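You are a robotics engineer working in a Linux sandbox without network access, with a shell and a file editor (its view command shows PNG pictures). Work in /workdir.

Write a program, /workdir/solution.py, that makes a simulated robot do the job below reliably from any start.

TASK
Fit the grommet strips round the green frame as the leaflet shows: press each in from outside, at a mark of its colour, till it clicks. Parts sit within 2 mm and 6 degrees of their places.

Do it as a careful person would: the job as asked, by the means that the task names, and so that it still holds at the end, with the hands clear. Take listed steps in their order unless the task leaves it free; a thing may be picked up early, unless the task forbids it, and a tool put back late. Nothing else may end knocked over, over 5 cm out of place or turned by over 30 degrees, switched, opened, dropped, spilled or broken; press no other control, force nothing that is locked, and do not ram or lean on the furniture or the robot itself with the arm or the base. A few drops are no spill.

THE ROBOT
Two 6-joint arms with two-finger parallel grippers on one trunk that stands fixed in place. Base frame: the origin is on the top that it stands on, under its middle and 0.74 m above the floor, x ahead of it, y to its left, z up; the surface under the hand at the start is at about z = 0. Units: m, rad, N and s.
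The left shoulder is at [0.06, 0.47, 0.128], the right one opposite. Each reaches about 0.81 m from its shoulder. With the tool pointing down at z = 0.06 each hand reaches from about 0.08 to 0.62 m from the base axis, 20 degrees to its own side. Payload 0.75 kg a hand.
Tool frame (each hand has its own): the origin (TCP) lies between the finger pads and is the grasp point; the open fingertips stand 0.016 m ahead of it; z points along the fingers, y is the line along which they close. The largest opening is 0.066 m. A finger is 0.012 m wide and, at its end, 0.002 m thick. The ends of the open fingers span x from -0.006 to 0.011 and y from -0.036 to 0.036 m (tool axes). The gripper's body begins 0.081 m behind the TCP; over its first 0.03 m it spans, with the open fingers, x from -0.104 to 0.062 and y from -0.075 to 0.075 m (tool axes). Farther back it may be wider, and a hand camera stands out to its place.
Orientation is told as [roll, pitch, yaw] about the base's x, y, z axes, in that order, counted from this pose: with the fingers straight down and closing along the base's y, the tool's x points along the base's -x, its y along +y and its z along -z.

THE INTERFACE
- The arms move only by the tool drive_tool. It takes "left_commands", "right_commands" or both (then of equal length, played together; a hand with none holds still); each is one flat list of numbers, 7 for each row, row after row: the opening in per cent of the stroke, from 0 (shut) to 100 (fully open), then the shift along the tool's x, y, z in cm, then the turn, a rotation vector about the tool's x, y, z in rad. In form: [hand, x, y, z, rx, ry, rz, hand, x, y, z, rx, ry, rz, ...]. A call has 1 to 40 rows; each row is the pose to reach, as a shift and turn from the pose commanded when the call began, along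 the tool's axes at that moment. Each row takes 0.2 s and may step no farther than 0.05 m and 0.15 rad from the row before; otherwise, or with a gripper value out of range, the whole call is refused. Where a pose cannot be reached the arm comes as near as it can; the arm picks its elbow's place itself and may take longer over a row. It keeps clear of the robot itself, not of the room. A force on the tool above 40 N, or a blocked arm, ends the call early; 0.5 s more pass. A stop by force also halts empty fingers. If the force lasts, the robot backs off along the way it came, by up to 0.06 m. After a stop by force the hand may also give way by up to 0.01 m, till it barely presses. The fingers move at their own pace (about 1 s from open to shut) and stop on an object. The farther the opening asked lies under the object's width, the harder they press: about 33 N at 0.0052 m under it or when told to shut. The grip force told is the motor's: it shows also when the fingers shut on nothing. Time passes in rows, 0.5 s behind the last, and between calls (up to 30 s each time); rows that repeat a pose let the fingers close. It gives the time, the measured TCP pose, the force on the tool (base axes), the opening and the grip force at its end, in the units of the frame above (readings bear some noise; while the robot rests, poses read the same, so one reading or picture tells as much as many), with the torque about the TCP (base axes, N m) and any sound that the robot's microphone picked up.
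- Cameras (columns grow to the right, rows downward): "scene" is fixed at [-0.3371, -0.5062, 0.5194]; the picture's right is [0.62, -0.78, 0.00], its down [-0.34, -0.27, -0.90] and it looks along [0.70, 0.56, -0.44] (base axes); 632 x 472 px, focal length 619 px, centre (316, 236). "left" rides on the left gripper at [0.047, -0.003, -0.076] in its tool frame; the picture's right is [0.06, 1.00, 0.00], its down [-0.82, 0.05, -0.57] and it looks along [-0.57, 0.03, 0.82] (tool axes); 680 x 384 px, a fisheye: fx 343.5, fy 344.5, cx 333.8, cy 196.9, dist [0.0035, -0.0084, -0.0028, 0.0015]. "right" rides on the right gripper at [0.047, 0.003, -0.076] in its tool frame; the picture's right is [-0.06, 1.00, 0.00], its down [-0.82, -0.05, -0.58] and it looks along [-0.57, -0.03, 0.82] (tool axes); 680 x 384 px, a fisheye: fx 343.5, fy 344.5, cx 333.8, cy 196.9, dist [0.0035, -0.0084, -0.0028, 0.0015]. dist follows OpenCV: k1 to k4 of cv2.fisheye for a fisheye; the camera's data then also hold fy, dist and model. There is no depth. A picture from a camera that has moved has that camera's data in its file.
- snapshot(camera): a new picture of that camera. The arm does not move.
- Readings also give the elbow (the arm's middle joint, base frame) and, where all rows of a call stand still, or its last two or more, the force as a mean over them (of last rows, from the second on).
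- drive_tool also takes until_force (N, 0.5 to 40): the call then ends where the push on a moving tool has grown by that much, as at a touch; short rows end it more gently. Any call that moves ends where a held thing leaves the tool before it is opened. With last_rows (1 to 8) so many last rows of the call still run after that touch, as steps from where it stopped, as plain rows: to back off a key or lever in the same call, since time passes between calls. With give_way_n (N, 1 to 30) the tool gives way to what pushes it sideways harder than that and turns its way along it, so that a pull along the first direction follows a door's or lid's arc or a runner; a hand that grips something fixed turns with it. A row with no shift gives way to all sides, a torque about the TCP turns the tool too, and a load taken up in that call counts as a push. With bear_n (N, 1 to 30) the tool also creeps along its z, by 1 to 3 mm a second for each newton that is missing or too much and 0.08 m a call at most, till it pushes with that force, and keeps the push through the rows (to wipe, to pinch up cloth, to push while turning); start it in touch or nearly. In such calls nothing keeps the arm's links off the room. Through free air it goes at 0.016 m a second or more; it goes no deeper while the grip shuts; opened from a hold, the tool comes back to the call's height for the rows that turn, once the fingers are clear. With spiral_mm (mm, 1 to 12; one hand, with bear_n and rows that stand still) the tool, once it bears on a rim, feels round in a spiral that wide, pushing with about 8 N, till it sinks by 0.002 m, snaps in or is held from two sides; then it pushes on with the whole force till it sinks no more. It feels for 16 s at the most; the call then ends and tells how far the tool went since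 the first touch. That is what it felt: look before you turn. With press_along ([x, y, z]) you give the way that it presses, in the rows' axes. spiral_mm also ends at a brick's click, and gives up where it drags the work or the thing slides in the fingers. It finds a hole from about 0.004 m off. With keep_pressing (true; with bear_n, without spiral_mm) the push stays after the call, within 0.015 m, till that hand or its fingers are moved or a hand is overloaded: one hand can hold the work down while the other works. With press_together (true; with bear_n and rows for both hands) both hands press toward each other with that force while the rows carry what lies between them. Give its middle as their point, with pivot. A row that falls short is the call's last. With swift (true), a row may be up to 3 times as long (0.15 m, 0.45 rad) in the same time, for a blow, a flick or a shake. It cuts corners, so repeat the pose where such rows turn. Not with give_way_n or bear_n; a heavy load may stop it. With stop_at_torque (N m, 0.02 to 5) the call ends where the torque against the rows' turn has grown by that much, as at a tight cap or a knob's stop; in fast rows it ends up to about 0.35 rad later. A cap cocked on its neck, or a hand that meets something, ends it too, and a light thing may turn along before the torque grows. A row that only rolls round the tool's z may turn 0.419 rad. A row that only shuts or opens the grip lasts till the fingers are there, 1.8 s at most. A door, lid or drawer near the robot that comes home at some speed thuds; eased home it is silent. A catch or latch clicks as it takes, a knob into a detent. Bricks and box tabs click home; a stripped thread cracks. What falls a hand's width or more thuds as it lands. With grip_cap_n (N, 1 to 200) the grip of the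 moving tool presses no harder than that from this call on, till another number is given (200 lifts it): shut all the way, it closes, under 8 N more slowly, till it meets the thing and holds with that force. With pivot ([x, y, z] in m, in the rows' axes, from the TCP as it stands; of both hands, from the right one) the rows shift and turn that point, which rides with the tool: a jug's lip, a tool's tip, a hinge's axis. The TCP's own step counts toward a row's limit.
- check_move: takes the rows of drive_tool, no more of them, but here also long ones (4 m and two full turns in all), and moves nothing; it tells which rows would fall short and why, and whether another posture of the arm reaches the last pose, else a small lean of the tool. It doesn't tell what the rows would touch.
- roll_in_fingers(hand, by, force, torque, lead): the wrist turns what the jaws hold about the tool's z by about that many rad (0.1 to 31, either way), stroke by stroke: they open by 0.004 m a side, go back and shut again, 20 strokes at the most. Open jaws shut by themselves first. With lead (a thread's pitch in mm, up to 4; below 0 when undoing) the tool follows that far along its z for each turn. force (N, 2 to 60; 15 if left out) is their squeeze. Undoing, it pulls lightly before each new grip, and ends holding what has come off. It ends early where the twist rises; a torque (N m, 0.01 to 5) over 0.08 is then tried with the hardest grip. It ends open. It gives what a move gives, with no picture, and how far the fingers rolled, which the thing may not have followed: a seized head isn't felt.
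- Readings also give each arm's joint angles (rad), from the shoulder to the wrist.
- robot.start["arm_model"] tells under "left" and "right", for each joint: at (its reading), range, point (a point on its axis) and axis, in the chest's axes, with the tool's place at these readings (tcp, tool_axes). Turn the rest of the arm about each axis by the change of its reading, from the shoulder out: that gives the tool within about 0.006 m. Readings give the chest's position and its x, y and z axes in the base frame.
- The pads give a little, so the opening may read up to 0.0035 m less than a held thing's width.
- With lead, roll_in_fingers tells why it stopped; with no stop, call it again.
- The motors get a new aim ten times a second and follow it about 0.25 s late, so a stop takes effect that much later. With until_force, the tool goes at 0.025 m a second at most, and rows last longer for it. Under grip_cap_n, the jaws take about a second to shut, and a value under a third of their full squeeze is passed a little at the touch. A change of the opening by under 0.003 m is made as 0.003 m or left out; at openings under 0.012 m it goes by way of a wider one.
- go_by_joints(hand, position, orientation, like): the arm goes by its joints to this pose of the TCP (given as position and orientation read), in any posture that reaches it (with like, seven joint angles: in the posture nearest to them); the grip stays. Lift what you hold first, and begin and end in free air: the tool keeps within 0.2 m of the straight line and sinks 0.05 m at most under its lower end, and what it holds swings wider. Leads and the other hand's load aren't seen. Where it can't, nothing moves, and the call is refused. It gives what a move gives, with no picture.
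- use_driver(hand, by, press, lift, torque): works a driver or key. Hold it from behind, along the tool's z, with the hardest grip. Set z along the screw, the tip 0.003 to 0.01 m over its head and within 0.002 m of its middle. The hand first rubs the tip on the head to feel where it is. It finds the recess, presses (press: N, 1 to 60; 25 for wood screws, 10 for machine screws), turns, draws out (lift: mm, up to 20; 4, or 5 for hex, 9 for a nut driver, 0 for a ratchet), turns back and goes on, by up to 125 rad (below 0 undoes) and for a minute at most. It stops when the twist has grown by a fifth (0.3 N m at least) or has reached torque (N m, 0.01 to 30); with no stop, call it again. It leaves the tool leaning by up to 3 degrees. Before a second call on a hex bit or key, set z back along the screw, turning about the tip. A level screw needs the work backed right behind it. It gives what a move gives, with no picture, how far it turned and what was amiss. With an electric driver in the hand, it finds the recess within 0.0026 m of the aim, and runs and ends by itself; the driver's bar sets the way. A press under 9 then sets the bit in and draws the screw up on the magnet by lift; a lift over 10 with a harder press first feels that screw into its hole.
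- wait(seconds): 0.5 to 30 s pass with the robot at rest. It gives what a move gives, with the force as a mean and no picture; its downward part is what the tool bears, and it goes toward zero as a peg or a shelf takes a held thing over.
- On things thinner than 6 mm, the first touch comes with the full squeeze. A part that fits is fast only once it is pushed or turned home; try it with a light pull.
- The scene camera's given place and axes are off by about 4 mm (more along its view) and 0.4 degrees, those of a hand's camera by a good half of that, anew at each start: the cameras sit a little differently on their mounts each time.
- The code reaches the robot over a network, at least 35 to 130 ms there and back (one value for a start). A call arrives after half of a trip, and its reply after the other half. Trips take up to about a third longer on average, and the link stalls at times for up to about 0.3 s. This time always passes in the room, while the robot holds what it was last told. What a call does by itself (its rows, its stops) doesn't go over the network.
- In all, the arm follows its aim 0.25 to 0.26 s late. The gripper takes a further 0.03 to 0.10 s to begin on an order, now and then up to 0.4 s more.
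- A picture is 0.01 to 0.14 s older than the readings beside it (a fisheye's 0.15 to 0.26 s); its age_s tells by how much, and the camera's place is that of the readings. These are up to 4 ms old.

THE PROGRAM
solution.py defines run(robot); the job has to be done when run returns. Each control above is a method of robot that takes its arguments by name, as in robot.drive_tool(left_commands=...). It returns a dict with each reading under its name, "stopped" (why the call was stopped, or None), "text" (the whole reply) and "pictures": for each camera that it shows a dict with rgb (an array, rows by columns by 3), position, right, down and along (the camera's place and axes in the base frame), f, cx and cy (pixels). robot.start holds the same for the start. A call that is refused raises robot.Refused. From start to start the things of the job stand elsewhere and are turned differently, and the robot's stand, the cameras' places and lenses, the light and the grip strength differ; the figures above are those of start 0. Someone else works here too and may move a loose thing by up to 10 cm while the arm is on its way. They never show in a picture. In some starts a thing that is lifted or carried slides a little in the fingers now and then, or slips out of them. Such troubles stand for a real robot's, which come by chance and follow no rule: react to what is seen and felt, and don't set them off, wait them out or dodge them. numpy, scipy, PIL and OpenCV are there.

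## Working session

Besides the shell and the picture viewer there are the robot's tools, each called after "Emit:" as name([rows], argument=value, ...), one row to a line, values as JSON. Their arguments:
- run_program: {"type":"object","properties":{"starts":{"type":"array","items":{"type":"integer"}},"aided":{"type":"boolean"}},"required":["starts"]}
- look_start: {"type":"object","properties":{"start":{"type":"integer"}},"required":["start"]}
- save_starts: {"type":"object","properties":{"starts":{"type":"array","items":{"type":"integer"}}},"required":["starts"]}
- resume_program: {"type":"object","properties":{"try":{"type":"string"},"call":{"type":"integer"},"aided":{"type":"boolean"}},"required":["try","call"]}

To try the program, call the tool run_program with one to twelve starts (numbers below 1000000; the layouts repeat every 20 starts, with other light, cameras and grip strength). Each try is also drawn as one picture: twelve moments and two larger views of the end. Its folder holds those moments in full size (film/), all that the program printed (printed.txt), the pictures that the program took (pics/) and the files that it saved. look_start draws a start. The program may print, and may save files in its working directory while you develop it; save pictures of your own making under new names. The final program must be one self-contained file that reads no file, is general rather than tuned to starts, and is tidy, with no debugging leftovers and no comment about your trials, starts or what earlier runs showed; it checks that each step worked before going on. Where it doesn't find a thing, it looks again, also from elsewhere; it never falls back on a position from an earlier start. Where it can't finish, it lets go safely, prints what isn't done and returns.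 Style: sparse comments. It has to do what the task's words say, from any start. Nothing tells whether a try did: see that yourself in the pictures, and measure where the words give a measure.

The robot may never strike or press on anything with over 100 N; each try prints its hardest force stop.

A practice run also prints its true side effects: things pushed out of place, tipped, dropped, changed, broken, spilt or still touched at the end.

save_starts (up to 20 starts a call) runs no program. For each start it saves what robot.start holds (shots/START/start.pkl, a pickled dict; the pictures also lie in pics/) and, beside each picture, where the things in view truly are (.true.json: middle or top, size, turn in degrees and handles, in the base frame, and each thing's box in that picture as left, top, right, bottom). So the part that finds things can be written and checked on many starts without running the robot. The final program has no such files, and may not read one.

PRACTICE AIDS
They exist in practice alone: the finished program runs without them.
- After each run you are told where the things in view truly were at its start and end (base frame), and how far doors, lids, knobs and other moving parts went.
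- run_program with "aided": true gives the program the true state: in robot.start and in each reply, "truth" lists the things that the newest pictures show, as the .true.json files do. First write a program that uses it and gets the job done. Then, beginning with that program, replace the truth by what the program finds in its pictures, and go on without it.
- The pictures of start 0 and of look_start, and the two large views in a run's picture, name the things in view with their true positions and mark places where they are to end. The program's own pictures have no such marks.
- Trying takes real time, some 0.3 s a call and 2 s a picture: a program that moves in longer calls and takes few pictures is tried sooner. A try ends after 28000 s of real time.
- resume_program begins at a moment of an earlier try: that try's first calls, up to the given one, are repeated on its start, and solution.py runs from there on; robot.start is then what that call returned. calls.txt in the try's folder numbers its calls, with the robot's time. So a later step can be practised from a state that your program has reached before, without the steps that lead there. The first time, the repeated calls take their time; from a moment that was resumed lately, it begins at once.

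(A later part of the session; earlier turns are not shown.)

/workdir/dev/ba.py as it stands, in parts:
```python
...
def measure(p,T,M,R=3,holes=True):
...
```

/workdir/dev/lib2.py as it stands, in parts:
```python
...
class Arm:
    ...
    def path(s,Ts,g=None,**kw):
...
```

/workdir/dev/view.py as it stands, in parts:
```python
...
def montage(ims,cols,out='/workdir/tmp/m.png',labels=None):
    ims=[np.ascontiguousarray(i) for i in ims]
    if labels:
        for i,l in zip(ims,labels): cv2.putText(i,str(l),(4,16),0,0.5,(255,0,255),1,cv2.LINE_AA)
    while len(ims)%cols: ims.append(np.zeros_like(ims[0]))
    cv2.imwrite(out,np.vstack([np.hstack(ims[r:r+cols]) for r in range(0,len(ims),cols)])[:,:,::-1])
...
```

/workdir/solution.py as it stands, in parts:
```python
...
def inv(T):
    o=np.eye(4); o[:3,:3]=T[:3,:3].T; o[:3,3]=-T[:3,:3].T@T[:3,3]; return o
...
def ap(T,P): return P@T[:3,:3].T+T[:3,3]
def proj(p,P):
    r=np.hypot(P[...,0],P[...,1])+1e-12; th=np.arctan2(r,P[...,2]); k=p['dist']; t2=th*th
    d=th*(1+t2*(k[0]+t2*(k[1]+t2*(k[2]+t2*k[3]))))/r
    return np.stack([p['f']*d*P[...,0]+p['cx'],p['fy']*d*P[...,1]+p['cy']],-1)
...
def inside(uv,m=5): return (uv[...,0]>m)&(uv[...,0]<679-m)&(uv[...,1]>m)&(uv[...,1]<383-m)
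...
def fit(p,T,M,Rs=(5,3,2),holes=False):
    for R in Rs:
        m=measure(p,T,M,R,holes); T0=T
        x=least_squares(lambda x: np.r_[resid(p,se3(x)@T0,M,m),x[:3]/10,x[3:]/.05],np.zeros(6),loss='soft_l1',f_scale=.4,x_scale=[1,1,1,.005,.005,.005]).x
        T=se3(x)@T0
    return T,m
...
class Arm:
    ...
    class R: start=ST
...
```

```bash
cd /workdir/dev; cat > t12.py <<'E'
exec(open('../solution.py').read().split('import base64')[0])
D,P,keys,ms=pickle.load(open('../tmp/D2.pkl','rb'))
for k in keys:
    p,T,e=D[k]; uv=proj(p,ap(T,np.array([[0,150,0.]])))[0]; eye=inv(T)[:3,3]
    if ap(T,np.array([[0,150,0.]]))[0,2]>0 and inside(uv,20): print(k,uv,eye)
E
python3 t12.py; python3 -c "
import json
for s in (7,12,15): print([t for t in json.load(open(f'/workdir/shots/{s}/pics/000_scene.true.json'))['things'] if 'leaf' in t['name']])
import glob
for s in range(20):
    o=set()
    for f in glob.glob(f'/workdir/shots/{s}/pics/*.true.json'):
        for t in json.load(open(f))['things']:
            if 'strip' not in t['name'] or 'board' in t['name']: o.add((t['name'][:9],*t['centre'][:2],t['yaw']))
    print(s,sorted(o))
"
```

```text
004L195 [547.55 336.87] [-160.54  -43.87  122.76]
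004L165 [570.39 274.7 ] [-159.68   44.94  121.04]
004L150 [567.8 233.6] [-146.3    88.17  120.9 ]
004L135 [550.09 184.25] [-119.64  125.81  118.8 ]
004L120 [519.9  133.73] [-90.44 154.44 117.71]
004L60 [166.4  117.78] [ 79.9  157.72 117.16]
004L45 [122.08 170.32] [114.96 129.11 117.95]
004L15 [ 93.88 258.66] [153.34  47.98 119.1 ]
004L-15 [114.75 324.01] [152.5  -41.47 121.71]
004L-30 [142.32 355.5 ] [139.87 -85.36 120.67]
004R210 [527.05 338.87] [-140.35  -80.27  113.72]
005LT240 [439.63 309.24] [ -91.66 -158.67   99.47]
005LT225 [481.32 294.31] [-126.52 -126.21  102.27]
005LT210 [516.16 276.52] [-154.7   -88.54  106.17]
005LT195 [541.08 258.36] [-167.56  -44.55  102.57]
005LT180 [557.4  234.69] [-174.28    1.49  105.58]
005LT165 [568.01 207.02] [-169.08   48.16  103.49]
005LT150 [574.97 168.51] [-153.12   90.9   103.38]
005LT135 [562.39 117.49] [-127.33  130.36  103.44]
005LT120 [527.66  61.35] [-92.46 161.71 102.83]
005LT60 [143.66  50.45] [ 87.1  164.36 104.04]
005LT45 [103.04 101.  ] [120.4  131.43 103.08]
005LT30 [ 89.26 149.94] [146.32  92.79 103.08]
005LI100 [255.71 123.68] [ -9.89  67.46 105.68]
005LI80 [382.72 133.02] [  2.34  65.73 102.08]
005LI60 [505.15 102.95] [ 14.42  62.32 102.68]
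005LI40 [610.72  52.93] [ 28.48  49.16 102.93]
005LI-220 [34.71 38.28] [-35.64  47.3  102.77]
005top4 [615.22  59.  ] [-12.89   3.25 166.45]
005top7 [334.88 216.56] [-10.41  10.8  198.12]
005RT210 [518.03 252.52] [-146.88  -83.82   97.73]
005RT225 [490.3  268.92] [-119.48 -121.92   99.15]
005RT240 [445.03 283.29] [ -88.56 -152.94   98.59]
005RT255 [402.42 283.8 ] [ -44.42 -173.18  103.91]
005RT270 [342.87 298.89] [  -2.74 -178.69   99.29]
005RT285 [288.   296.68] [  44.25 -172.61  100.04]
005RT300 [237.04 285.96] [  83.93 -153.36   99.99]
005RT315 [213.07 281.02] [ 100.71 -137.64   99.62]
005RT330 [209.98 280.22] [ 101.89 -136.59   99.02]
005RT345 [203.39 295.75] [ 102.86 -135.94   85.24]
[{'name': 'grommet leaflet', 'centre': [0.556, 0.069, 0.133], 'size': [0.42, 0.193, 0.265], 'yaw': -91.0, 'tilt': 0, 'foot_top_z': [0.0, 0.265], 'box': [312, 87, 517, 315]}]
[{'name': 'grommet leaflet', 'centre': [0.554, 0.02, 0.133], 'size': [0.42, 0.193, 0.265], 'yaw': -89.0, 'tilt': 0, 'foot_top_z': [0.0, 0.265], 'box': [293, 98, 559, 301]}]
[{'name': 'grommet leaflet', 'centre': [0.607, -0.019, 0.133], 'size': [0.42, 0.193, 0.265], 'yaw': -90.0, 'tilt': 0, 'foot_top_z': [0.0, 0.265], 'box': [320, 100, 564, 315]}]
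0 [('frame jig', 0.34, 0.309, -90.0), ('grommet s', 0.34, -0.216, -87.0)]
1 [('frame jig', 0.34, 0.309, -90.0), ('grommet s', 0.325, -0.22, -90.0)]
2 [('frame jig', 0.34, 0.309, -90.0), ('grommet s', 0.325, -0.22, -90.0)]
3 [('frame jig', 0.29, 0.309, -90.0), ('grommet s', 0.288, -0.212, -83.0)]
4 [('frame jig', 0.34, 0.259, -90.0), ('grommet s', 0.325, -0.27, -90.0)]
5 [('frame jig', 0.34, 0.259, -90.0), ('grommet s', 0.325, -0.27, -90.0)]
6 [('frame jig', 0.36, 0.246, -95.0), ('grommet s', 0.321, -0.27, -89.0)]
7 [('frame jig', 0.275, 0.276, -97.0), ('grommet l', 0.556, 0.069, -91.0)]
8 [('frame jig', 0.34, 0.309, -90.0), ('grommet s', 0.325, -0.22, -90.0)]
9 [('frame jig', 0.34, 0.309, -90.0), ('grommet s', 0.325, -0.22, -90.0)]
10 [('frame jig', 0.29, 0.309, -90.0), ('grommet s', 0.275, -0.214, -86.0)]
11 [('frame jig', 0.34, 0.259, -90.0), ('grommet s', 0.326, -0.273, -92.0)]
12 [('frame jig', 0.29, 0.309, -90.0), ('grommet l', 0.554, 0.02, -89.0)]
13 [('frame jig', 0.34, 0.259, -90.0), ('grommet s', 0.325, -0.27, -90.0)]
14 [('frame jig', 0.34, 0.309, -90.0), ('grommet s', 0.325, -0.22, -90.0)]
15 [('frame jig', 0.34, 0.259, -90.0), ('grommet l', 0.607, -0.019, -90.0)]
16 [('frame jig', 0.34, 0.309, -90.0), ('grommet s', 0.325, -0.22, -90.0)]
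17 [('frame jig', 0.34, 0.309, -90.0), ('grommet s', 0.325, -0.22, -90.0)]
18 [('frame jig', 0.34, 0.259, -90.0), ('grommet s', 0.325, -0.27, -90.0)]
19 [('frame jig', 0.29, 0.259, -90.0), ('grommet s', 0.275, -0.27, -90.0)]
```

```bash
cd /workdir/dev; cat > t12.py <<'E'
exec(open('../solution.py').read().split('import base64')[0])
from view import *
D,P,keys,ms=pickle.load(open('../tmp/D2.pkl','rb'))
ims=[]
for k in ('005LI80','005LI100','005LT135','005LT45','005LT165','004L15'):
    p,T,e=D[k]; T,m=fit(p,T,M,(3,2)); im=p['rgb'].copy()
    def ln(a,b,c):
        u=proj(p,ap(T,np.linspace(a,b,12))); cv2.polylines(im,[(u*16).astype(np.int32)],False,c,1,cv2.LINE_AA,4)
    for z,c in ((12,(255,0,255)),):
        B=np.array([[-25,165,z],[25,165,z],[25,205,z],[-25,205,z]],float)
        for i in range(4): ln(B[i],B[(i+1)%4],c)
    ims.append(im)
montage(ims,2)
E
python3 t12.py
```

```text
(no output)
```

View /workdir/tmp/m.png

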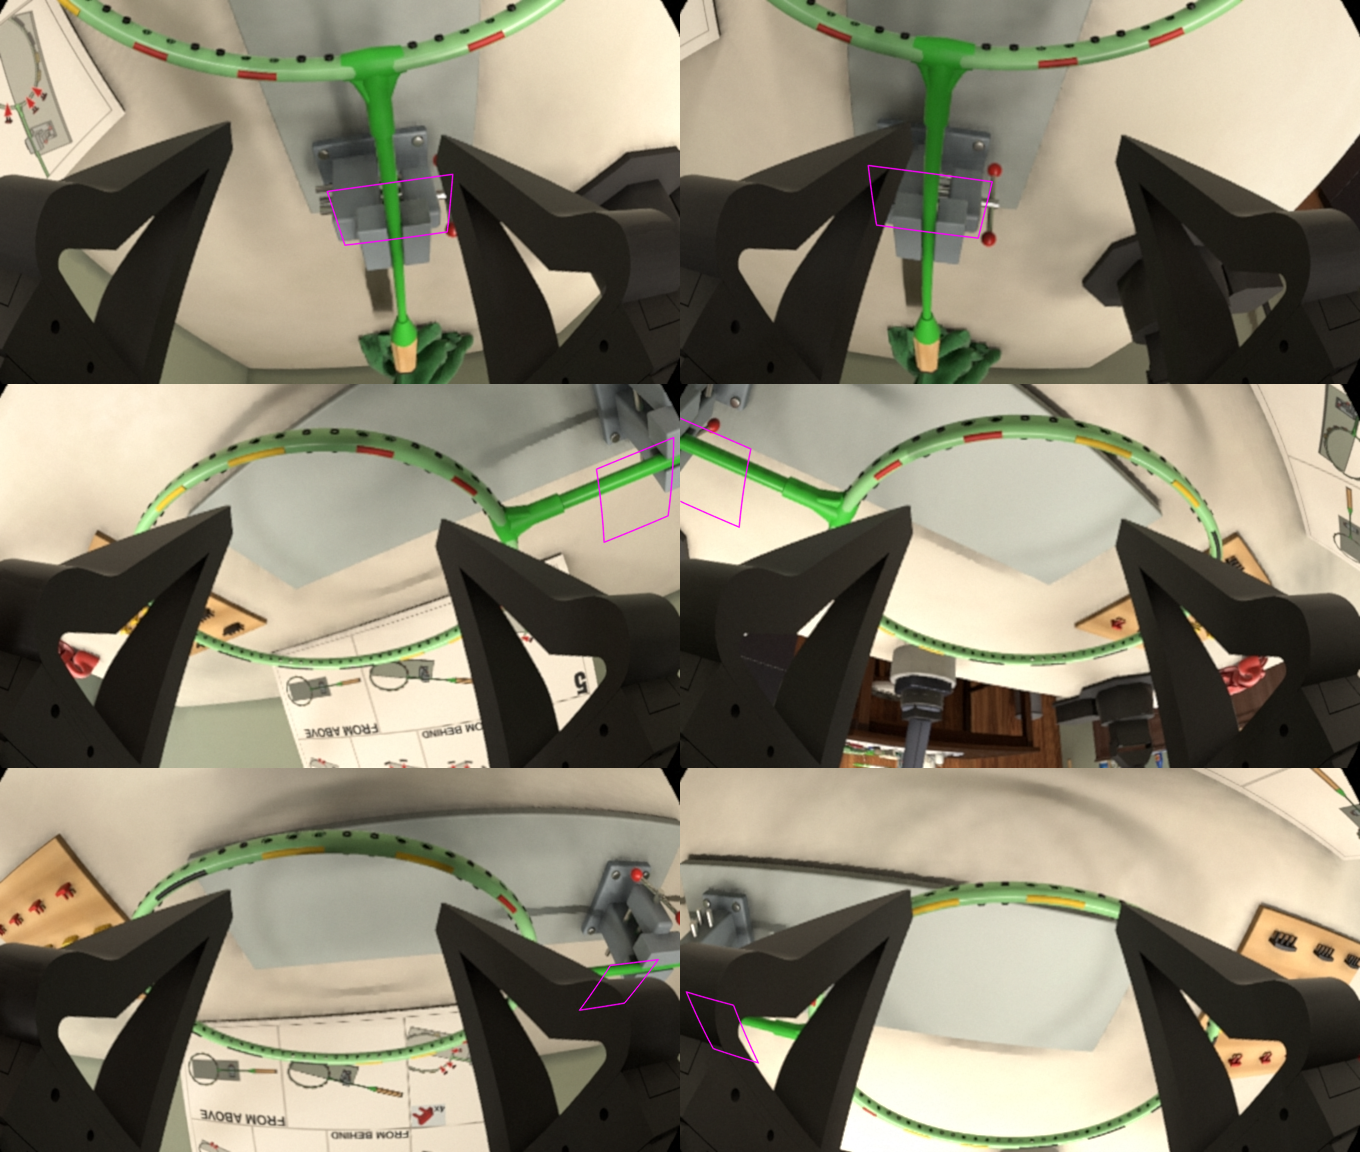

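```bash
cd /workdir/dev; cat > t13.py <<'E'
from view import *
ims=[]
for s in range(20):
    st=pickle.load(open(f'../shots/{s}/start.pkl','rb'))
    ims.append(cv2.resize(st['pictures']['left']['rgb'][:230],None,fx=.55,fy=.55,interpolation=cv2.INTER_AREA))
    ims.append(cv2.resize(st['pictures']['right']['rgb'][:230],None,fx=.55,fy=.55,interpolation=cv2.INTER_AREA))
montage(ims,4,labels=[i//2 for i in range(40)])
E
python3 t13.py
```

```text
(no output)
```

View /workdir/tmp/m.png

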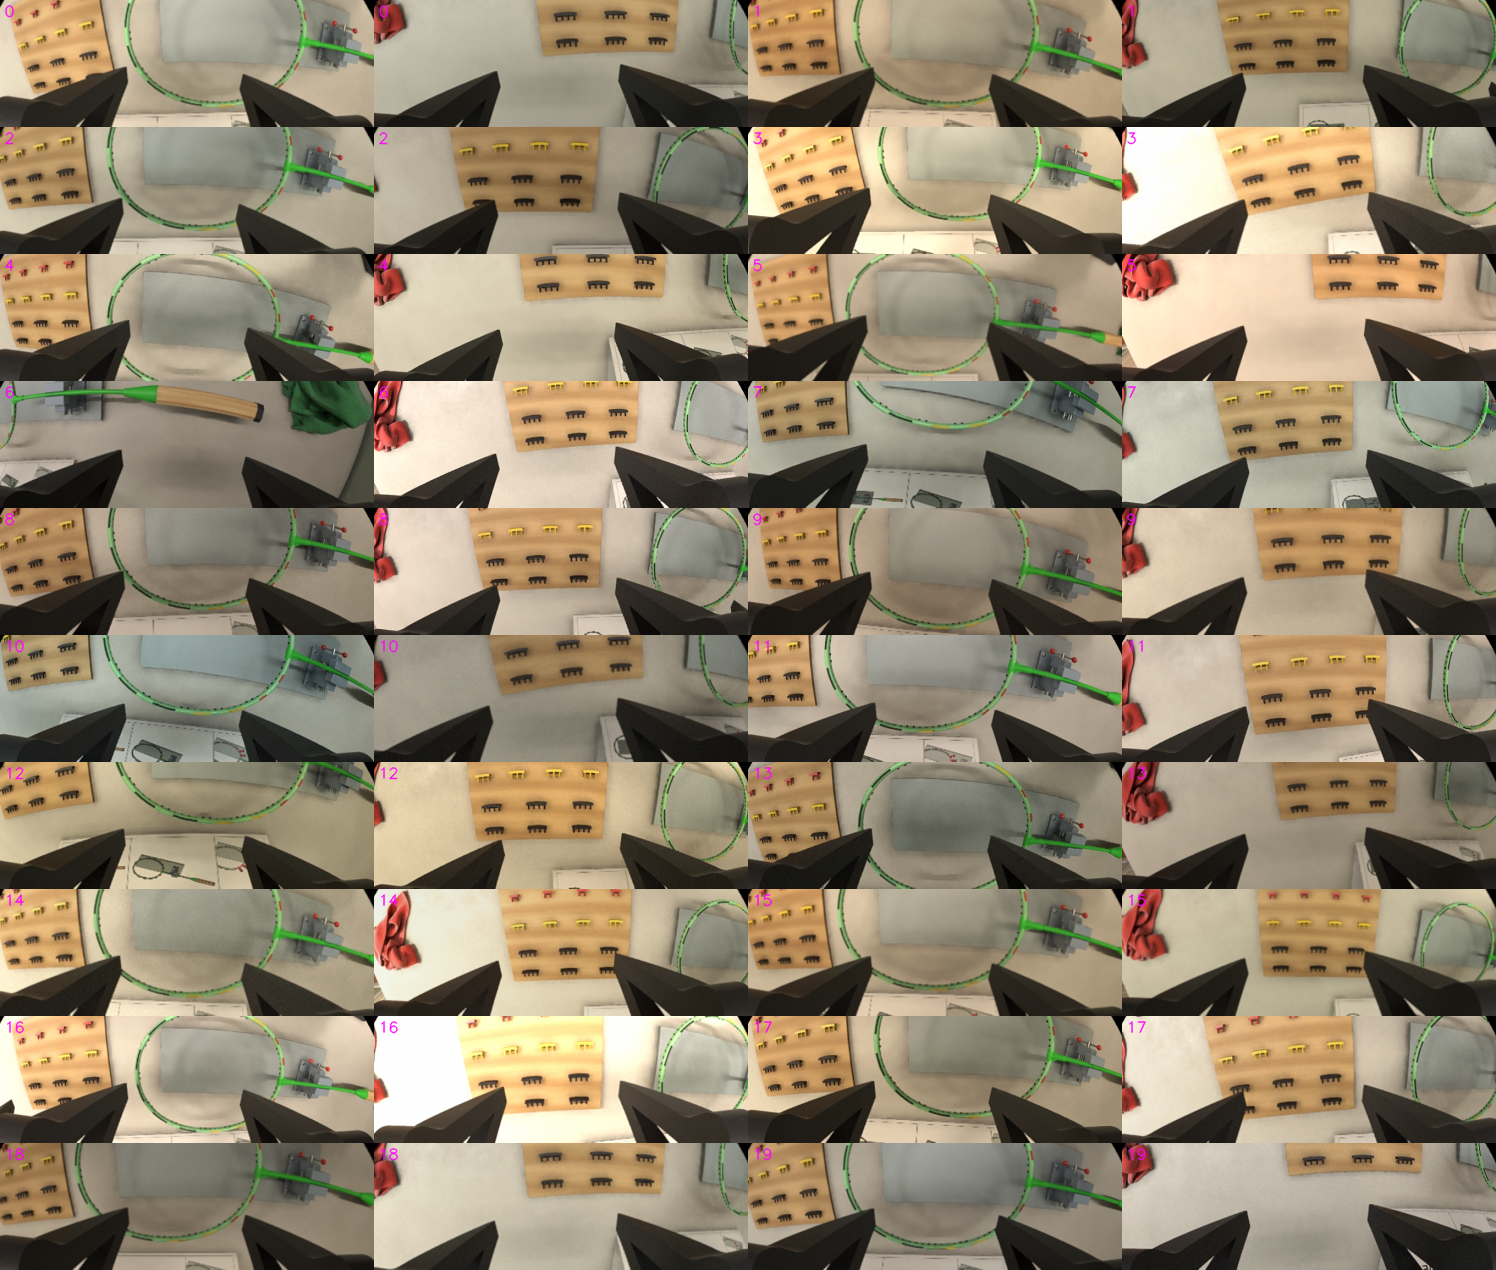

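```bash
cd /workdir/dev; cat > t14.py <<'E'
import pickle,glob,re,collections
seen=collections.OrderedDict()
for f in sorted(glob.glob('../runs/*/log.pkl')):
    for e in pickle.load(open(f,'rb')):
        if e[0]!='move': continue
        r=e[-1]
        if not isinstance(r,dict) or 'text' not in r: continue
        for l in r['text'].split('\n'):
            if re.match(r'(left|right)[_ ](position|orient|force|torque|gripper|finger|joint|elbow|mean)|chest|t:',l): continue
            k=re.sub(r'[-\d.]+','#',l)
            if k not in seen: seen[k]=(f[8:18],l,r['stopped'],[x for x in r if not x.startswith(('left','right','chest'))])
for v in seen.values(): print(v)
E
python3 t14.py | cut -c1-700
```

```text
('004_start0', 'left hand out of reach, approached as far as the arm can: row 2 (row 2: joint 5 at its end (1 is at the shoulder); short by 0.008 m and 0.017 rad)', None, ['stopped', 'text', 't'])
('004_start0', 'left hand out of reach, approached as far as the arm can: row 2 (row 2: the arm is stretched; short by 0.003 m and 0.0 rad)', None, ['stopped', 'text', 't'])
('004_start0', 'right hand out of reach, approached as far as the arm can: row 1 (row 1: the arm is stretched; short by 0.005 m and 0.035 rad)', None, ['stopped', 'text', 't'])
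('016_start0', 'stops so far: 1, the hardest at 40 N', 'stopped in row 2 (right hand): the force on the tool passed its limit at 40 N (the readings are from after the stop); the commanded pose is now the measured one', ['stopped', 'text', 't', 'stops so far', 'stopped in row 2 (right hand)'])
('016_start0', 'stopped in row 2 (right hand): the force on the tool passed its limit at 40 N (the readings are from after the stop); the commanded pose is now the measured one', 'stopped in row 2 (right hand): the force on the tool passed its limit at 40 N (the readings are from after the stop); the commanded pose is now the measured one', ['stopped', 'text', 't', 'stops so far', 'stopped in row 2 (right hand)'])
('022_start0', 'heard: snap', None, ['stopped', 'text', 't', 'heard', 'stops so far', 'truth'])
```

```bash
mkdir -p /workdir/src; cd /workdir/src; cat > a_geometry.py <<'E'
"""Fits the grommet strips round the racket frame. Lengths are in mm, angles in rad."""

import cv2
import numpy as np
from scipy import ndimage

RED, YELLOW, BLACK = 2, 3, 4  # a kind of strip goes by its number of pegs
COLOUR = {RED: "red", YELLOW: "yellow", BLACK: "black"}
# The leaflet's order. A place is counted in holes from the throat, plus on the far side.
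PLACES = ([(BLACK, k) for k in (23, 29, 35, -35, -29, -23)]
          + [(YELLOW, k) for k in (17.5, 12.5, -17.5, -12.5)]
          + [(RED, k) for k in (8, 4, -8, -4)])

PITCH = 9.416
FRAME_HEIGHT = 85.0
HALF_LENGTH = {RED: 8.51, YELLOW: 13.33, BLACK: 17.92}
HALF_HEIGHT, THICKNESS, BEND = 5.0, 4.0, 0.0087
PEG_LENGTH, PEG_RADIUS = 9.6, 1.58

STROKE = 66.0
TIP_HALF_WIDTH, FRONT_SLOPE = 4.9, 0.349
X, Y, Z = np.eye(3)


class Trouble(Exception):
    """A step did not work."""


# ---------------------------------------------------------------- geometry

def rotation(vector):
    return cv2.Rodrigues(np.asarray(vector, float))[0]


def rotation_vector(R):
    w = np.array([R[2, 1] - R[1, 2], R[0, 2] - R[2, 0], R[1, 0] - R[0, 1]]) / 2
    size = np.linalg.norm(w) + 1e-15
    return w / size * np.arctan2(size, (np.trace(R) - 1) / 2)


def pose(position=(0, 0, 0), R=np.eye(3)):
    T = np.eye(4)
    T[:3, :3], T[:3, 3] = R, position
    return T


def from_vector(v):
    return pose(v[:3], rotation(v[3:]))


def to_vector(T):
    return np.r_[T[:3, 3], rotation_vector(T[:3, :3])]


def inverse(T):
    return pose(-T[:3, :3].T @ T[:3, 3], T[:3, :3].T)


def apply(T, points):
    return points @ T[:3, :3].T + T[:3, 3]


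def shifted(T, by):
    return pose(T[:3, 3] + by, T[:3, :3])


def unit(v):
    return v / (np.linalg.norm(v, axis=-1, keepdims=True) + 1e-12)


def orthonormal(columns):
    u, _, v = np.linalg.svd(np.array(columns, float).T)
    return u @ v


def turned(yaw, pitch=0.0, roll=0.0):
    return rotation(Z * yaw) @ rotation(Y * pitch) @ rotation(X * roll)


def downward(yaw, lean=0.0, roll=0.0):
    """Axes of a hand that points down; a lean below zero tips it to its camera's side."""
    return turned(yaw, lean, roll) @ np.diag([-1.0, 1.0, -1.0])


def angle_about(axis, a, b):
    a, b = a - axis * (a @ axis), b - axis * (b @ axis)
    return np.arctan2(axis @ np.cross(a, b), a @ b)


def wrap(angle):
    return (angle + np.pi) % (2 * np.pi) - np.pi


# ---------------------------------------------------------------- the parts

class Ring:
    """The frame's head, about its middle, y toward the throat; `arc` runs from the throat."""

    half_width, half_height, roundness = 3.295, 4.818, 2.72
    mark_height, mark_half_width = 5.53, 1.77
    mark_arcs = np.array([k * PITCH for _, k in PLACES])
    mark_halves = np.array([{RED: 6.43, YELLOW: 11.22, BLACK: 15.93}[n] for n, _ in PLACES])

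    def __init__(self):
        bearing = np.linspace(-np.pi, np.pi, 2001)
        r = self.radius(bearing)
        self.line = np.c_[r * np.sin(bearing), r * np.cos(bearing), 0 * r]
        length = np.r_[0, np.cumsum(np.linalg.norm(np.diff(self.line, axis=0), axis=1))]
        self.arcs = length - length[1000]
        self.tangents = unit(np.gradient(self.line, axis=0))
        self.half_round = self.arcs[-1]

    @staticmethod
    def radius(bearing):
        terms = (113.351, 7.462, -0.719, -0.127, -0.093)
        return sum(c * np.cos(2 * i * bearing) for i, c in enumerate(terms))

    def at(self, arc):
        """Centre line, tangent and outward normal."""
        centre, tangent = (np.stack([np.interp(arc, self.arcs, c) for c in table.T], -1)
                           for table in (self.line, self.tangents))
        return centre, tangent, np.cross(Z, tangent)

    def outline(self, arc, side, eye):
        centre, _, out = self.at(arc)
        view = centre - eye
        a = -view[:, 2] * side * self.half_width
        b = (view * out).sum(1) * side * self.half_height
        power = self.roundness / (self.roundness - 1)
        norm = (np.abs(a) ** power + np.abs(b) ** power) ** (1 / power)
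        a, b = (np.sign(v) * np.abs(v / norm)[:, None].ravel() ** (power - 1) for v in (a, b))
        return centre + np.outer(a, np.ones(3)) * out * self.half_width + np.outer(b, Z) * self.half_height

    def seat(self, k):
        """Pose of a strip that is home at place k."""
        centre, _, out = self.at(k * PITCH)
        out = unit(out)
        return pose(centre + 3.5 * out, np.c_[-out, np.cross(Z, -out), Z])

    def distance(self, points):
        """From the centre line."""
        x, y, z = points.T
        return np.hypot(np.hypot(x, y) - self.radius(np.arctan2(x, y)), z)


class StripShape:
    """A strip about the middle of its inner face, x along the pegs and y along its length."""

    def __init__(self, kind):
        self.half = HALF_LENGTH[kind]
        self.sag = BEND * self.half ** 2 / 2
        y = (np.arange(kind) - (kind - 1) / 2) * PITCH
        self.roots = np.c_[BEND * y * y / 2, y, 0 * y]
        self.tips = self.roots + X * PEG_LENGTH
        self.sections = np.array([[self.plate(u, v, w) for v in (0, 1) for w in (-1, 1)]
                                  for u in np.linspace(-1, 1, 5)])
        self.corners = np.vstack([self.sections.reshape(-1, 3), self.tips - Z * PEG_RADIUS])
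        self.sides = np.array([(self.plate(u, v, w), unit(Y + X * BEND * u * self.half))
                               for u in np.linspace(-0.86, 0.86, 5 * kind)
                               for v in (0, 1) for w in (-1, 1)])
        self.ends = np.array([(self.plate(u, v, w), X) for u in (-1, 1)
                              for v in (0.35, 0.65) for w in (-1, 1)]
                             + [(self.plate(u, v, w), Z) for u in (-1, 1)
                                for v in (0, 1) for w in (-0.6, -0.2, 0.2, 0.6)])

    def plate(self, along, back, up):
        y = along * self.half
        return np.array([BEND * y * y / 2 - back * THICKNESS, y, up * HALF_HEIGHT])

    def peg_rims(self, eye, angles):
        """Points and tangents on the outline of the pegs' round ends."""
        centre = self.tips - X * PEG_RADIUS
        view = unit(centre - eye)
        across = unit(np.cross(view, X))[:, None]
        ahead = np.cross(across, view[:, None])
        sin, cos = np.sin(angles)[None, :, None], np.cos(angles)[None, :, None]
        return centre[:, None] + PEG_RADIUS * (across * sin + ahead * cos), across * cos - ahead * sin

    def pieces(self, eye):
        """Point sets whose convex hulls make up the strip as seen from the eye."""
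        rims = self.peg_rims(eye, np.linspace(-np.pi, np.pi, 12, endpoint=False))[0]
        shanks = rims[:, [3, 9]] - X * (PEG_LENGTH - PEG_RADIUS)
        return (np.concatenate([self.sections[:-1], self.sections[1:]], 1),
                np.concatenate([rims, shanks], 1))

    def edges(self, eye, with_ends):
        """Points and tangents of all edges that may lie on the outline."""
        rims, tangents = self.peg_rims(eye, np.array([-np.pi / 2, np.pi / 2, -0.8, -0.3, 0.3, 0.8]))
        shanks = (rims[:, :2, None] - np.outer(np.linspace(0.4, 7.2, 7), X)).reshape(-1, 3)
        plate = np.vstack([self.sides, self.ends]) if with_ends else self.sides
        return (np.vstack([plate[:, 0], rims[:, 2:].reshape(-1, 3), shanks]),
                np.vstack([plate[:, 1], tangents[:, 2:].reshape(-1, 3), np.tile(X, (len(shanks), 1))]))


RING = Ring()
SHAPE = {kind: StripShape(kind) for kind in COLOUR}


E
cat > b_vision.py <<'E'
# ---------------------------------------------------------------- pictures

def greenness(rgb):
    return (rgb[..., 1] - np.maximum(rgb[..., 0], rgb[..., 2])) / (rgb.mean(-1) + 20)


def redness(rgb):
    return (rgb[..., 0] - 1.25 * rgb[..., 1]) / (rgb.mean(-1) + 15)


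def yellowness(rgb):
    return 1.6 * (0.62 * np.minimum(rgb[..., 0], rgb[..., 1]) - rgb[..., 2]) / (rgb.mean(-1) + 15)


def darkness(rgb):
    return -0.8 * np.log(np.maximum(rgb[..., :2].max(-1), 0) + 15)


TINT = {RED: redness, YELLOW: yellowness, BLACK: darkness}


class Picture:
    def __init__(self, data):
        self.rgb = np.asarray(data["rgb"], np.float32)
        self.size = np.array(self.rgb.shape[1::-1])
        self.focal = np.array([data["f"], data["fy"]])
        self.centre = np.array([data["cx"], data["cy"]])
        self.lens = np.r_[np.asarray(data["dist"])[::-1], 1.0]
        self.read_pose = pose(np.asarray(data["position"]) * 1000,
                              orthonormal([data["right"], data["down"], data["along"]]))
        light = cv2.GaussianBlur(self.rgb, (0, 0), 1.2).max(-1)
        dark = light < 0.5 * np.percentile(light[:self.size[1] // 3], 60)
        dark = cv2.morphologyEx(dark.astype(np.uint8), cv2.MORPH_OPEN, np.ones((7, 7)))
        labels = cv2.connectedComponents(dark)[1]
        fingers = np.isin(labels, labels[-40:][dark[-40:] > 0])
        self.fingers = cv2.dilate(fingers.astype(np.uint8), np.ones((5, 5)))

    def project(self, T, points):
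        P = apply(T, points)
        radius = np.hypot(P[..., 0], P[..., 1]) + 1e-9
        angle = np.minimum(np.arctan2(radius, P[..., 2]), 1.4)
        scale = angle * np.polyval(self.lens, angle ** 2) / radius
        return P[..., :2] * scale[..., None] * self.focal + self.centre

    def ray(self, uv):
        flat = (uv - self.centre) / self.focal
        angle = seen = np.linalg.norm(flat, axis=-1, keepdims=True) + 1e-9
        for _ in range(5):
            angle = seen / np.polyval(self.lens, angle ** 2)
        return np.concatenate([flat * np.sin(angle) / seen, np.cos(angle)], -1)

    def shows(self, uv, margin=6):
        return ((uv > margin) & (uv < self.size - 1 - margin)).all(-1)

    def lookup(self, image, uv):
        u, v = np.moveaxis(np.clip(np.round(uv), 0, self.size - 1).astype(int), -1, 0)
        return image[v, u]

    def normals(self, T, points, tangents):
        uv = self.project(T, points)
        along = unit(self.project(T, points + 0.1 * tangents) - uv)
        return uv, np.c_[-along[:, 1], along[:, 0]]

    def edges(self, uv, normal, reach, tint, step):
        """Where the tint falls off along each normal, to a fraction of a pixel (nan: nowhere)."""
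        if not len(uv):
            return np.zeros(0)
        offsets = np.arange(-reach - 3, reach + 3.01, 0.5)
        line = uv[:, None] + offsets[:, None] * normal[:, None]
        aside = 0.6 * normal[:, None, ::-1] * [-1, 1]
        profile = sum(cv2.remap(self.rgb, (line + k * aside).astype(np.float32), None, cv2.INTER_CUBIC,
                                borderMode=cv2.BORDER_REPLICATE) for k in (-1, 0, 1)) / 3
        level = tint(profile)
        fall = (level[:, :-6] - level[:, 6:])[:, 3:-3]
        at = fall.argmax(1) + 6
        window = profile[np.arange(len(uv))[:, None], at[:, None] + np.arange(-5, 6)]
        inner, outer = window[:, :2].mean(1), window[:, -2:].mean(1)
        # Only the part of the change that shading cannot make counts, unless one side is black.
        axis = outer - inner * ((outer * inner).sum(1) / ((inner ** 2).sum(1) + 1))[:, None]
        black = (outer.max(1) < 0.45 * inner.max(1)) | (tint is darkness)
        axis[black] = (outer - inner)[black]
        mix = ((window - inner[:, None]) * axis[:, None]).sum(-1)
        mix = np.clip(mix / (((outer - inner) * axis).sum(1)[:, None] + 1e-6), -0.2, 1.2)
        found = offsets[at] + 2 - (mix[:, 1:-2] + mix[:, 2:-1]).sum(1) / 4
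        return np.where((fall.max(1) > step) & (np.linalg.norm(axis, axis=1) > 10), found, np.nan)

    def draw_strip(self, canvas, T, kind, corner=0, zoom=1):
        for group in SHAPE[kind].pieces(inverse(T)[:3, 3]):
            for piece in (self.project(T, group) - corner + 0.5) * zoom - 0.5:
                cv2.fillConvexPoly(canvas, cv2.convexHull((piece * 16).astype(np.int32)), 1, 8, 4)
        return canvas

    def strip_mask(self, T, kind, margin, zoom):
        uv = self.project(T, SHAPE[kind].corners)
        corner = np.floor(uv.min(0)) - margin
        size = (uv.max(0) + margin - corner).astype(int) * zoom
        return self.draw_strip(np.zeros(size[::-1], np.uint8), T, kind, corner, zoom), corner


class Fit:
    """A model's pose in a picture, drawn to the edges found and held by a prior covariance.

    `measure(T, reach)` gives model points, their pixels, normals, edge offsets and weights.
    """

    def __init__(self, picture, guess, prior, measure, reaches, start=np.zeros(6)):
        self.change, stiffness = start.copy(), np.linalg.inv(prior)
        for reach in reaches:
            points, uv, normal, offset, weight = measure(guess @ from_vector(self.change), reach)
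            expected, seen = len(points), np.isfinite(offset)
            points, normal, weight = points[seen], normal[seen], weight[seen]
            target = (uv[seen] * normal).sum(1) + offset[seen]

            def miss(change):
                return (picture.project(guess @ from_vector(change), points) * normal).sum(1) - target

            error = miss(self.change)
            slope = np.array([(miss(self.change + d) - error) / d.sum()
                              for d in np.diag([0.02] * 3 + [2e-4] * 3)]).T
            step = np.zeros(6)
            for scale in np.geomspace(reach, reach / 5, 8):
                trust = weight / (1 + ((error + slope @ step) / scale) ** 2)
                self.information = slope.T @ (slope * trust[:, None])
                step = -np.linalg.solve(self.information + stiffness,
                                        slope.T @ (trust * error) + stiffness @ self.change)
            self.change = self.change + step
        self.pose = guess @ from_vector(self.change)
        self.count = int((np.abs(error + slope @ step) < 0.9).sum())
        self.share = self.count / max(expected, 1)


def spread(*sigmas):
    return np.diag(np.square(sigmas))


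def finger_edges(picture, T, reach):
    """Outline of the open fingers' ends, about the point midway between the fingertips."""
    height = np.linspace(2, 22, 12)
    width = np.linspace(-3.6, 3.6, 8)
    half, front = STROKE / 2, np.tan(FRONT_SLOPE)
    points = np.vstack([np.c_[width, half + 0 * width, 0 * width],
                        np.c_[-TIP_HALF_WIDTH - front * height, half + 0.1 * height, -height],
                        np.c_[TIP_HALF_WIDTH + 0.21 * height, half + 2 + 0.4 * height, -height]])
    tangents = np.repeat([[-1, 0, 0], [-front, 0.1, -1], [-0.21, -0.4, 1]], [8, 12, 12], 0)
    points, tangents = np.vstack([points, points * [1, -1, 1]]), np.vstack([tangents, tangents * [-1, 1, -1]])
    uv, normal = picture.normals(T, points, tangents)
    return points, uv, -normal, picture.edges(uv, -normal, reach, darkness, 0.35), np.full(len(uv), 2.0)


# ---------------------------------------------------------------- seeing the frame

def search_frame(picture, camera):
    """The frame's rough pose from its outline in a view from above, or None."""
    cell = 3.0
    grid = np.mgrid[-40:720:cell, -420:620:cell].transpose(1, 2, 0)
    uv = picture.project(inverse(camera), np.dstack([grid, np.full(grid.shape[:2], FRAME_HEIGHT)]))
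    green = (picture.lookup(greenness(picture.rgb), uv) > 0.11) & picture.shows(uv, 1)
    green = green.astype(np.float32)
    line = np.vstack([RING.line[::10], np.outer(np.arange(122, 210, 3.0), Y)])
    best = (0.0, None)
    for yaw in np.arange(-np.pi, np.pi, 0.087):
        template = np.zeros((151, 151), np.float32)
        template[tuple(np.round((line @ turned(yaw).T)[:, :2] / cell + 75).astype(int).T)] = 1
        template = cv2.GaussianBlur(template, (0, 0), 1.8) - cv2.GaussianBlur(template, (0, 0), 6)
        _, score, _, (j, i) = cv2.minMaxLoc(cv2.filter2D(green, -1, template, borderType=cv2.BORDER_CONSTANT))
        best = max(best, (score, pose([*grid[i, j], FRAME_HEIGHT], turned(yaw))), key=lambda b: b[0])
    return best[1] if best[0] > 25 else None


def pull_to_green(picture, guess, prior):
    """A change of the frame's pose that lays its centre line on the green pixels."""
    green = ndimage.binary_closing(greenness(picture.rgb) > 0.11, iterations=2)
    gap = ndimage.distance_transform_edt(~green) - ndimage.distance_transform_edt(green)
    gap = cv2.GaussianBlur(gap.astype(np.float32), (0, 0), 1.5)
    line = np.vstack([RING.line[::8], np.outer(np.arange(130, 195, 3.0), Y)])
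    change, stiffness = np.zeros(6), np.linalg.inv(prior)
    for scale in np.geomspace(20, 2, 18):
        T = guess @ from_vector(change)
        uv = picture.project(T, line)
        points = line[picture.shows(uv) & (picture.lookup(picture.fingers, uv) == 0)]
        depth = 2.5 * picture.focal[0] / np.linalg.norm(apply(T, points), axis=1)

        def miss(x):
            u, v = picture.project(guess @ from_vector(x), points).T
            return np.maximum(ndimage.map_coordinates(gap, [v, u], order=1, mode="nearest") + depth, 0)

        error = miss(change)
        slope = np.array([(miss(change + d) - miss(change - d)) / (2 * d.sum())
                          for d in np.diag([0.2] * 3 + [0.002] * 3)]).T
        trust = 0.1 / (1 + (error / scale) ** 2)
        change = change - np.linalg.solve(slope.T @ (slope * trust[:, None]) + stiffness,
                                          slope.T @ (trust * error) + stiffness @ change)
    return change


def frame_edges(picture, hidden, T, reach):
    """The head's outline, clear of its marks and eyelets, and the ends of the marks."""
    eye = inverse(T)[:3, 3]
    arc = np.arange(-RING.half_round + 1, RING.half_round, 2.0)
    arc = arc[np.abs(arc) > 14]
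    centre, tangent, out = RING.at(arc)
    marked = (np.abs(arc[:, None] - RING.mark_arcs) < RING.mark_halves + 2).any(1)
    holed = np.abs(np.abs(arc) % PITCH - PITCH / 2) < 3
    gap = 2.5 + 1.3 * picture.focal[0] / np.linalg.norm(centre - eye, axis=1)
    found = []
    for side in (1, -1):
        points = RING.outline(arc, side, eye)
        uv, normal = picture.normals(T, points, tangent)

        def beyond(others):
            return ((uv - picture.project(T, others)) * normal).sum(1)

        normal *= np.sign(beyond(centre))[:, None]
        usable = ~(marked & (beyond(centre + Z * RING.mark_height) < gap + 0.5))
        usable &= ~(holed & (np.minimum(beyond(centre + 4 * out), beyond(centre - 5 * out)) < gap))
        usable &= picture.lookup(hidden, uv + 2 * normal) == 0
        found.append((points, uv, normal, usable, reach, 1.0))
    for end in (1, -1):
        centre, tangent, out = RING.at(RING.mark_arcs + end * RING.mark_halves)
        points = centre + Z * RING.mark_height
        uv = picture.project(T, points)
        normal = unit(picture.project(T, points - end * 0.3 * tangent) - uv)
        view = unit(eye - points)
        usable = (view[:, 2] > 0.45) & (np.linalg.norm(points - eye, axis=1) < 260)
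        found.append((points, uv, normal, usable, 2 * reach, 5.0))
    parts = []
    for points, uv, normal, usable, span, weight in found:
        usable &= picture.shows(uv) & (picture.lookup(hidden, uv) == 0)
        points, uv, normal = points[usable], uv[usable], normal[usable]
        offset = picture.edges(uv, normal, span, greenness, 0.07)
        parts.append((points, uv, normal, offset, np.full(len(uv), weight)))
    return [np.concatenate(column) for column in zip(*parts)]


# ---------------------------------------------------------------- seeing strips

def strip_edges(picture, kind, held, T, reach):
    points, tangents = SHAPE[kind].edges(inverse(T)[:3, 3], not held)
    uv, normal = picture.normals(T, points, tangents)
    mask, corner = picture.strip_mask(T, kind, 8, 4)

    def covered(pixels):
        u, v = np.clip((pixels - corner + 0.5) * 4, 0, np.array(mask.shape[::-1]) - 1).astype(int).T
        return mask[v, u] > 0

    normal[covered(uv + 0.8 * normal)] *= -1
    aside = normal[:, ::-1] * [-1, 1]
    usable = (picture.shows(uv) & covered(uv - 2.5 * normal) & ~covered(uv + 0.8 * normal)
              & ~covered(uv + 3 * normal + aside) & ~covered(uv + 3 * normal - aside))
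    points, uv, normal = points[usable], uv[usable], normal[usable]
    return points, uv, normal, picture.edges(uv, normal, reach, TINT[kind], 0.16), np.full(len(uv), 3.0)


def match_strip(picture, level, kind, T, search, held=False):
    """Slides the strip's silhouette over the tint image; gives the likeness and the shifted pose."""
    mask, corner = picture.strip_mask(T, kind, 6, 3)
    template = cv2.resize(mask.astype(np.float32), None, fx=1 / 3, fy=1 / 3, interpolation=cv2.INTER_AREA)
    if held:
        trim = 7 + int(0.08 * template.shape[1])
        template, corner = template[:, trim:-trim], corner + [trim, 0]
    size = np.array(template.shape[::-1]) + 2 * search
    region = cv2.getRectSubPix(level, tuple(map(int, size)), tuple(corner - search + (size - 1) / 2))
    _, score, _, at = cv2.minMaxLoc(cv2.matchTemplate(region, template, cv2.TM_CCOEFF_NORMED))
    uv = picture.project(T, np.zeros(3)) + at - search
    return score, pose(picture.ray(uv) * np.linalg.norm(T[:3, 3]), T[:3, :3])


def best_strip(picture, kind, seeds, search, prior, held=False):
    """Fits the most promising of the seed poses; gives the best likeness and its fit."""
    level = TINT[kind](picture.rgb)
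    if kind == BLACK and not held:
        level = np.where(picture.fingers > 0, np.median(level[picture.fingers == 0]), level)
    matches = sorted((match_strip(picture, level, kind, T, search, held) for T in seeds), key=lambda m: -m[0])
    results = []
    for _, T in matches[:4]:
        fit = Fit(picture, T, prior, lambda T, reach: strip_edges(picture, kind, held, T, reach), (4, 3, 2, 2))
        results.append((match_strip(picture, level, kind, fit.pose, 1, held)[0], fit))
    return max(results, key=lambda result: result[0] + 0.2 * result[1].share)


def strip_blobs(picture, camera, kind):
    """Places near the table where the picture shows a patch of this strip's colour and size."""
    level = cv2.GaussianBlur(TINT[kind](picture.rgb), (0, 0), 0.8)
    width = int(20 * picture.focal[0] / camera[2, 3]) | 1
    ground = cv2.morphologyEx(level, cv2.MORPH_OPEN, np.ones((width, width)))
    mask = (level - ground > 0.45) & (level > {RED: 0.45, YELLOW: 0.2, BLACK: -9}[kind])
    if kind == BLACK:
        mask &= (picture.fingers == 0) & (np.abs(redness(picture.rgb)) < 0.4)
    count, _, stats, centres = cv2.connectedComponentsWithStats(mask.astype(np.uint8))
    places = []
    for (_, _, w, h, area), uv in zip(stats[1:], centres[1:]):
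        ray = camera[:3, :3] @ picture.ray(uv)
        if ray[2] > -0.45 or not picture.shows(uv, 10):
            continue
        distance = (10 - camera[2, 3]) / ray[2]
        pixel = distance / picture.focal[0]
        if 28 * kind < area * pixel ** 2 < 170 * kind and max(w, h) * pixel < 2 * HALF_LENGTH[kind] + 16:
            places.append(camera[:3, 3] + distance * ray)
    return places


def resting_strip(picture, camera, kind, place):
    """Pose of a strip that lies at this place upright, on its pegs' ends or on its back, or None."""
    middle = np.array([0.5, 0, 0])
    seeds = [inverse(camera) @ pose(place, turned(yaw, pitch)) @ pose(-middle)
             for pitch, span in ((0.15, 2 * np.pi), (-np.pi / 2, np.pi)) for yaw in np.arange(0, span, np.pi / 12)]
    score, fit = best_strip(picture, kind, seeds, 5, spread(4, 4, 4, 0.05, 0.15, 0.1))
    strip = camera @ fit.pose
    return strip if score > 0.7 and fit.share > 0.45 and -8 < strip[2, 3] < 28 else None


E
cat > /workdir/dev/load.py <<'E'
import sys,glob,pickle,json,time
sys.path.insert(0,'/workdir/dev')
for f in sorted(glob.glob('/workdir/src/[a-y]_*.py')): exec(compile(open(f).read(),f,'exec'))
from view import montage,plot
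np.set_printoptions(precision=2,suppress=True,linewidth=200)
def deg(v): return np.r_[v[:3],np.degrees(v[3:])]
def start(s): return pickle.load(open(f'/workdir/shots/{s}/start.pkl','rb'))
def toolpose(r,side): 
    a=r[side+'_orientation']; return pose(np.array(r[side+'_position'])*1000,downward(a[2],a[1],a[0]))
def dots(pic,T,meas,z=2,box=None,gam=1):
    pts,uv,n,o,w=meas; im=cv2.resize((255*(pic.rgb/255)**gam).astype(np.uint8),None,fx=z,fy=z,interpolation=cv2.INTER_CUBIC)
    P=lambda u:tuple(((u+.5)*z*16-8).astype(int))
    for a,b,c in zip(uv,n,o):
        if np.isfinite(c): cv2.circle(im,P(a+b*c),14,(0,0,255),-1,cv2.LINE_AA,4)
        cv2.circle(im,P(a),12,(255,0,255) if not abs(c)<.9 else (0,255,255),-1,cv2.LINE_AA,4)
    return im if box is None else im[box[1]*z:box[3]*z,box[0]*z:box[2]*z]
E
cd /workdir/dev; cat > t20.py <<'E'
from load import *
ims=[];A=[]
for s in range(20):
    st=start(s)
    for side in('left','right'):
        p=Picture(st['pictures'][side]); g=inverse(p.read_pose)@toolpose(st,side)@pose([5.3,0,15.2])
        f=Fit(p,g,spread(3,3,3,.005,.005,.005),lambda T,r:finger_edges(p,T,r),(12,6,3,2))
        print(s,side[0],deg(f.change),f.count,end=' | ' if side=='left' else '\n'); A.append(f.change)
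        if s in(0,6,16): ims.append(dots(p,f.pose,finger_edges(p,f.pose,2),2,(150,90,520,240),.6))
print(np.mean(A,0),np.std(A,0)); montage(ims,2)
E
python3 t20.py
```

```text
0 l [0. 0. 0. 0. 0. 0.] 0 | 0 r [0. 0. 0. 0. 0. 0.] 0
1 l [ 0.   -2.16 -0.76  0.    0.   -0.  ] 1 | 1 r [0. 0. 0. 0. 0. 0.] 0
2 l [ 1.51  1.78 -1.77 -0.03 -0.    0.1 ] 3 | 2 r [ 0.48 -0.12  0.15 -0.   -0.    0.  ] 2
3 l [0. 0. 0. 0. 0. 0.] 0 | 3 r [ 0.    3.31  1.17 -0.01 -0.    0.  ] 2
4 l [ 0.81 -1.54 -0.14 -0.   -0.    0.01] 1 | 4 r [ 5.6  -0.44 -1.07 -0.   -0.02  0.  ] 0
5 l [0. 0. 0. 0. 0. 0.] 0 | 5 r [0. 0. 0. 0. 0. 0.] 0
6 l [0. 0. 0. 0. 0. 0.] 0 | 6 r [-3.19 -1.52  0.51 -0.01  0.01  0.01] 2
7 l [ 1.92  3.14 -0.39  0.   -0.   -0.02] 1 | 7 r [-0.38  2.99  0.93 -0.01 -0.    0.  ] 2
8 l [ 0.47  1.1   0.53 -0.   -0.    0.  ] 2 | 8 r [ 5.61 -1.03 -5.91  0.04 -0.01 -0.05] 3
9 l [0. 0. 0. 0. 0. 0.] 0 | 9 r [ 2.94  0.61  0.86  0.01 -0.01 -0.02] 1
10 l [ 7.18 -0.62 -2.98 -0.02 -0.02  0.02] 3 | 10 r [0. 0. 0. 0. 0. 0.] 0
11 l [ 0.36 -3.17  0.82  0.   -0.    0.  ] 2 | 11 r [0. 0. 0. 0. 0. 0.] 0
12 l [0. 0. 0. 0. 0. 0.] 0 | 12 r [ 0.81 -1.38 -0.16 -0.   -0.    0.01] 1
13 l [ 3.01  3.29 -0.43  0.01 -0.01 -0.02] 4 | 13 r [-1.07 -2.38  0.15 -0.01  0.    0.01] 1
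14 l [ 0.99 -0.24  0.3  -0.   -0.    0.01] 1 | 14 r [ 2.03  3.72 -0.37  0.01 -0.   -0.02] 1
15 l [ 0.   -0.59  0.23  0.    0.    0.  ] 1 | 15 r [ 0.   -2.51  0.77  0.   -0.   -0.  ] 1
16 l [ 3.01  1.26  0.85  0.01 -0.01 -0.04] 2 | 16 r [ 1.7  -0.21  0.56 -0.01 -0.01  0.01] 3
17 l [ 0.09 -3.93 -1.42 -0.01 -0.    0.03] 5 | 17 r [ 0.88  1.75 -3.06  0.09 -0.05 -0.19] 5
18 l [0. 0. 0. 0. 0. 0.] 0 | 18 r [ 2.01  3.63 -0.37  0.01 -0.01 -0.02] 1
19 l [-1.69 -4.81 -2.19  0.   -0.   -0.  ] 2 | 19 r [0. 0. 0. 0. 0. 0.] 0
[ 0.88 -0.   -0.33  0.   -0.   -0.  ] [1.91 1.94 1.3  0.   0.   0.  ]
```

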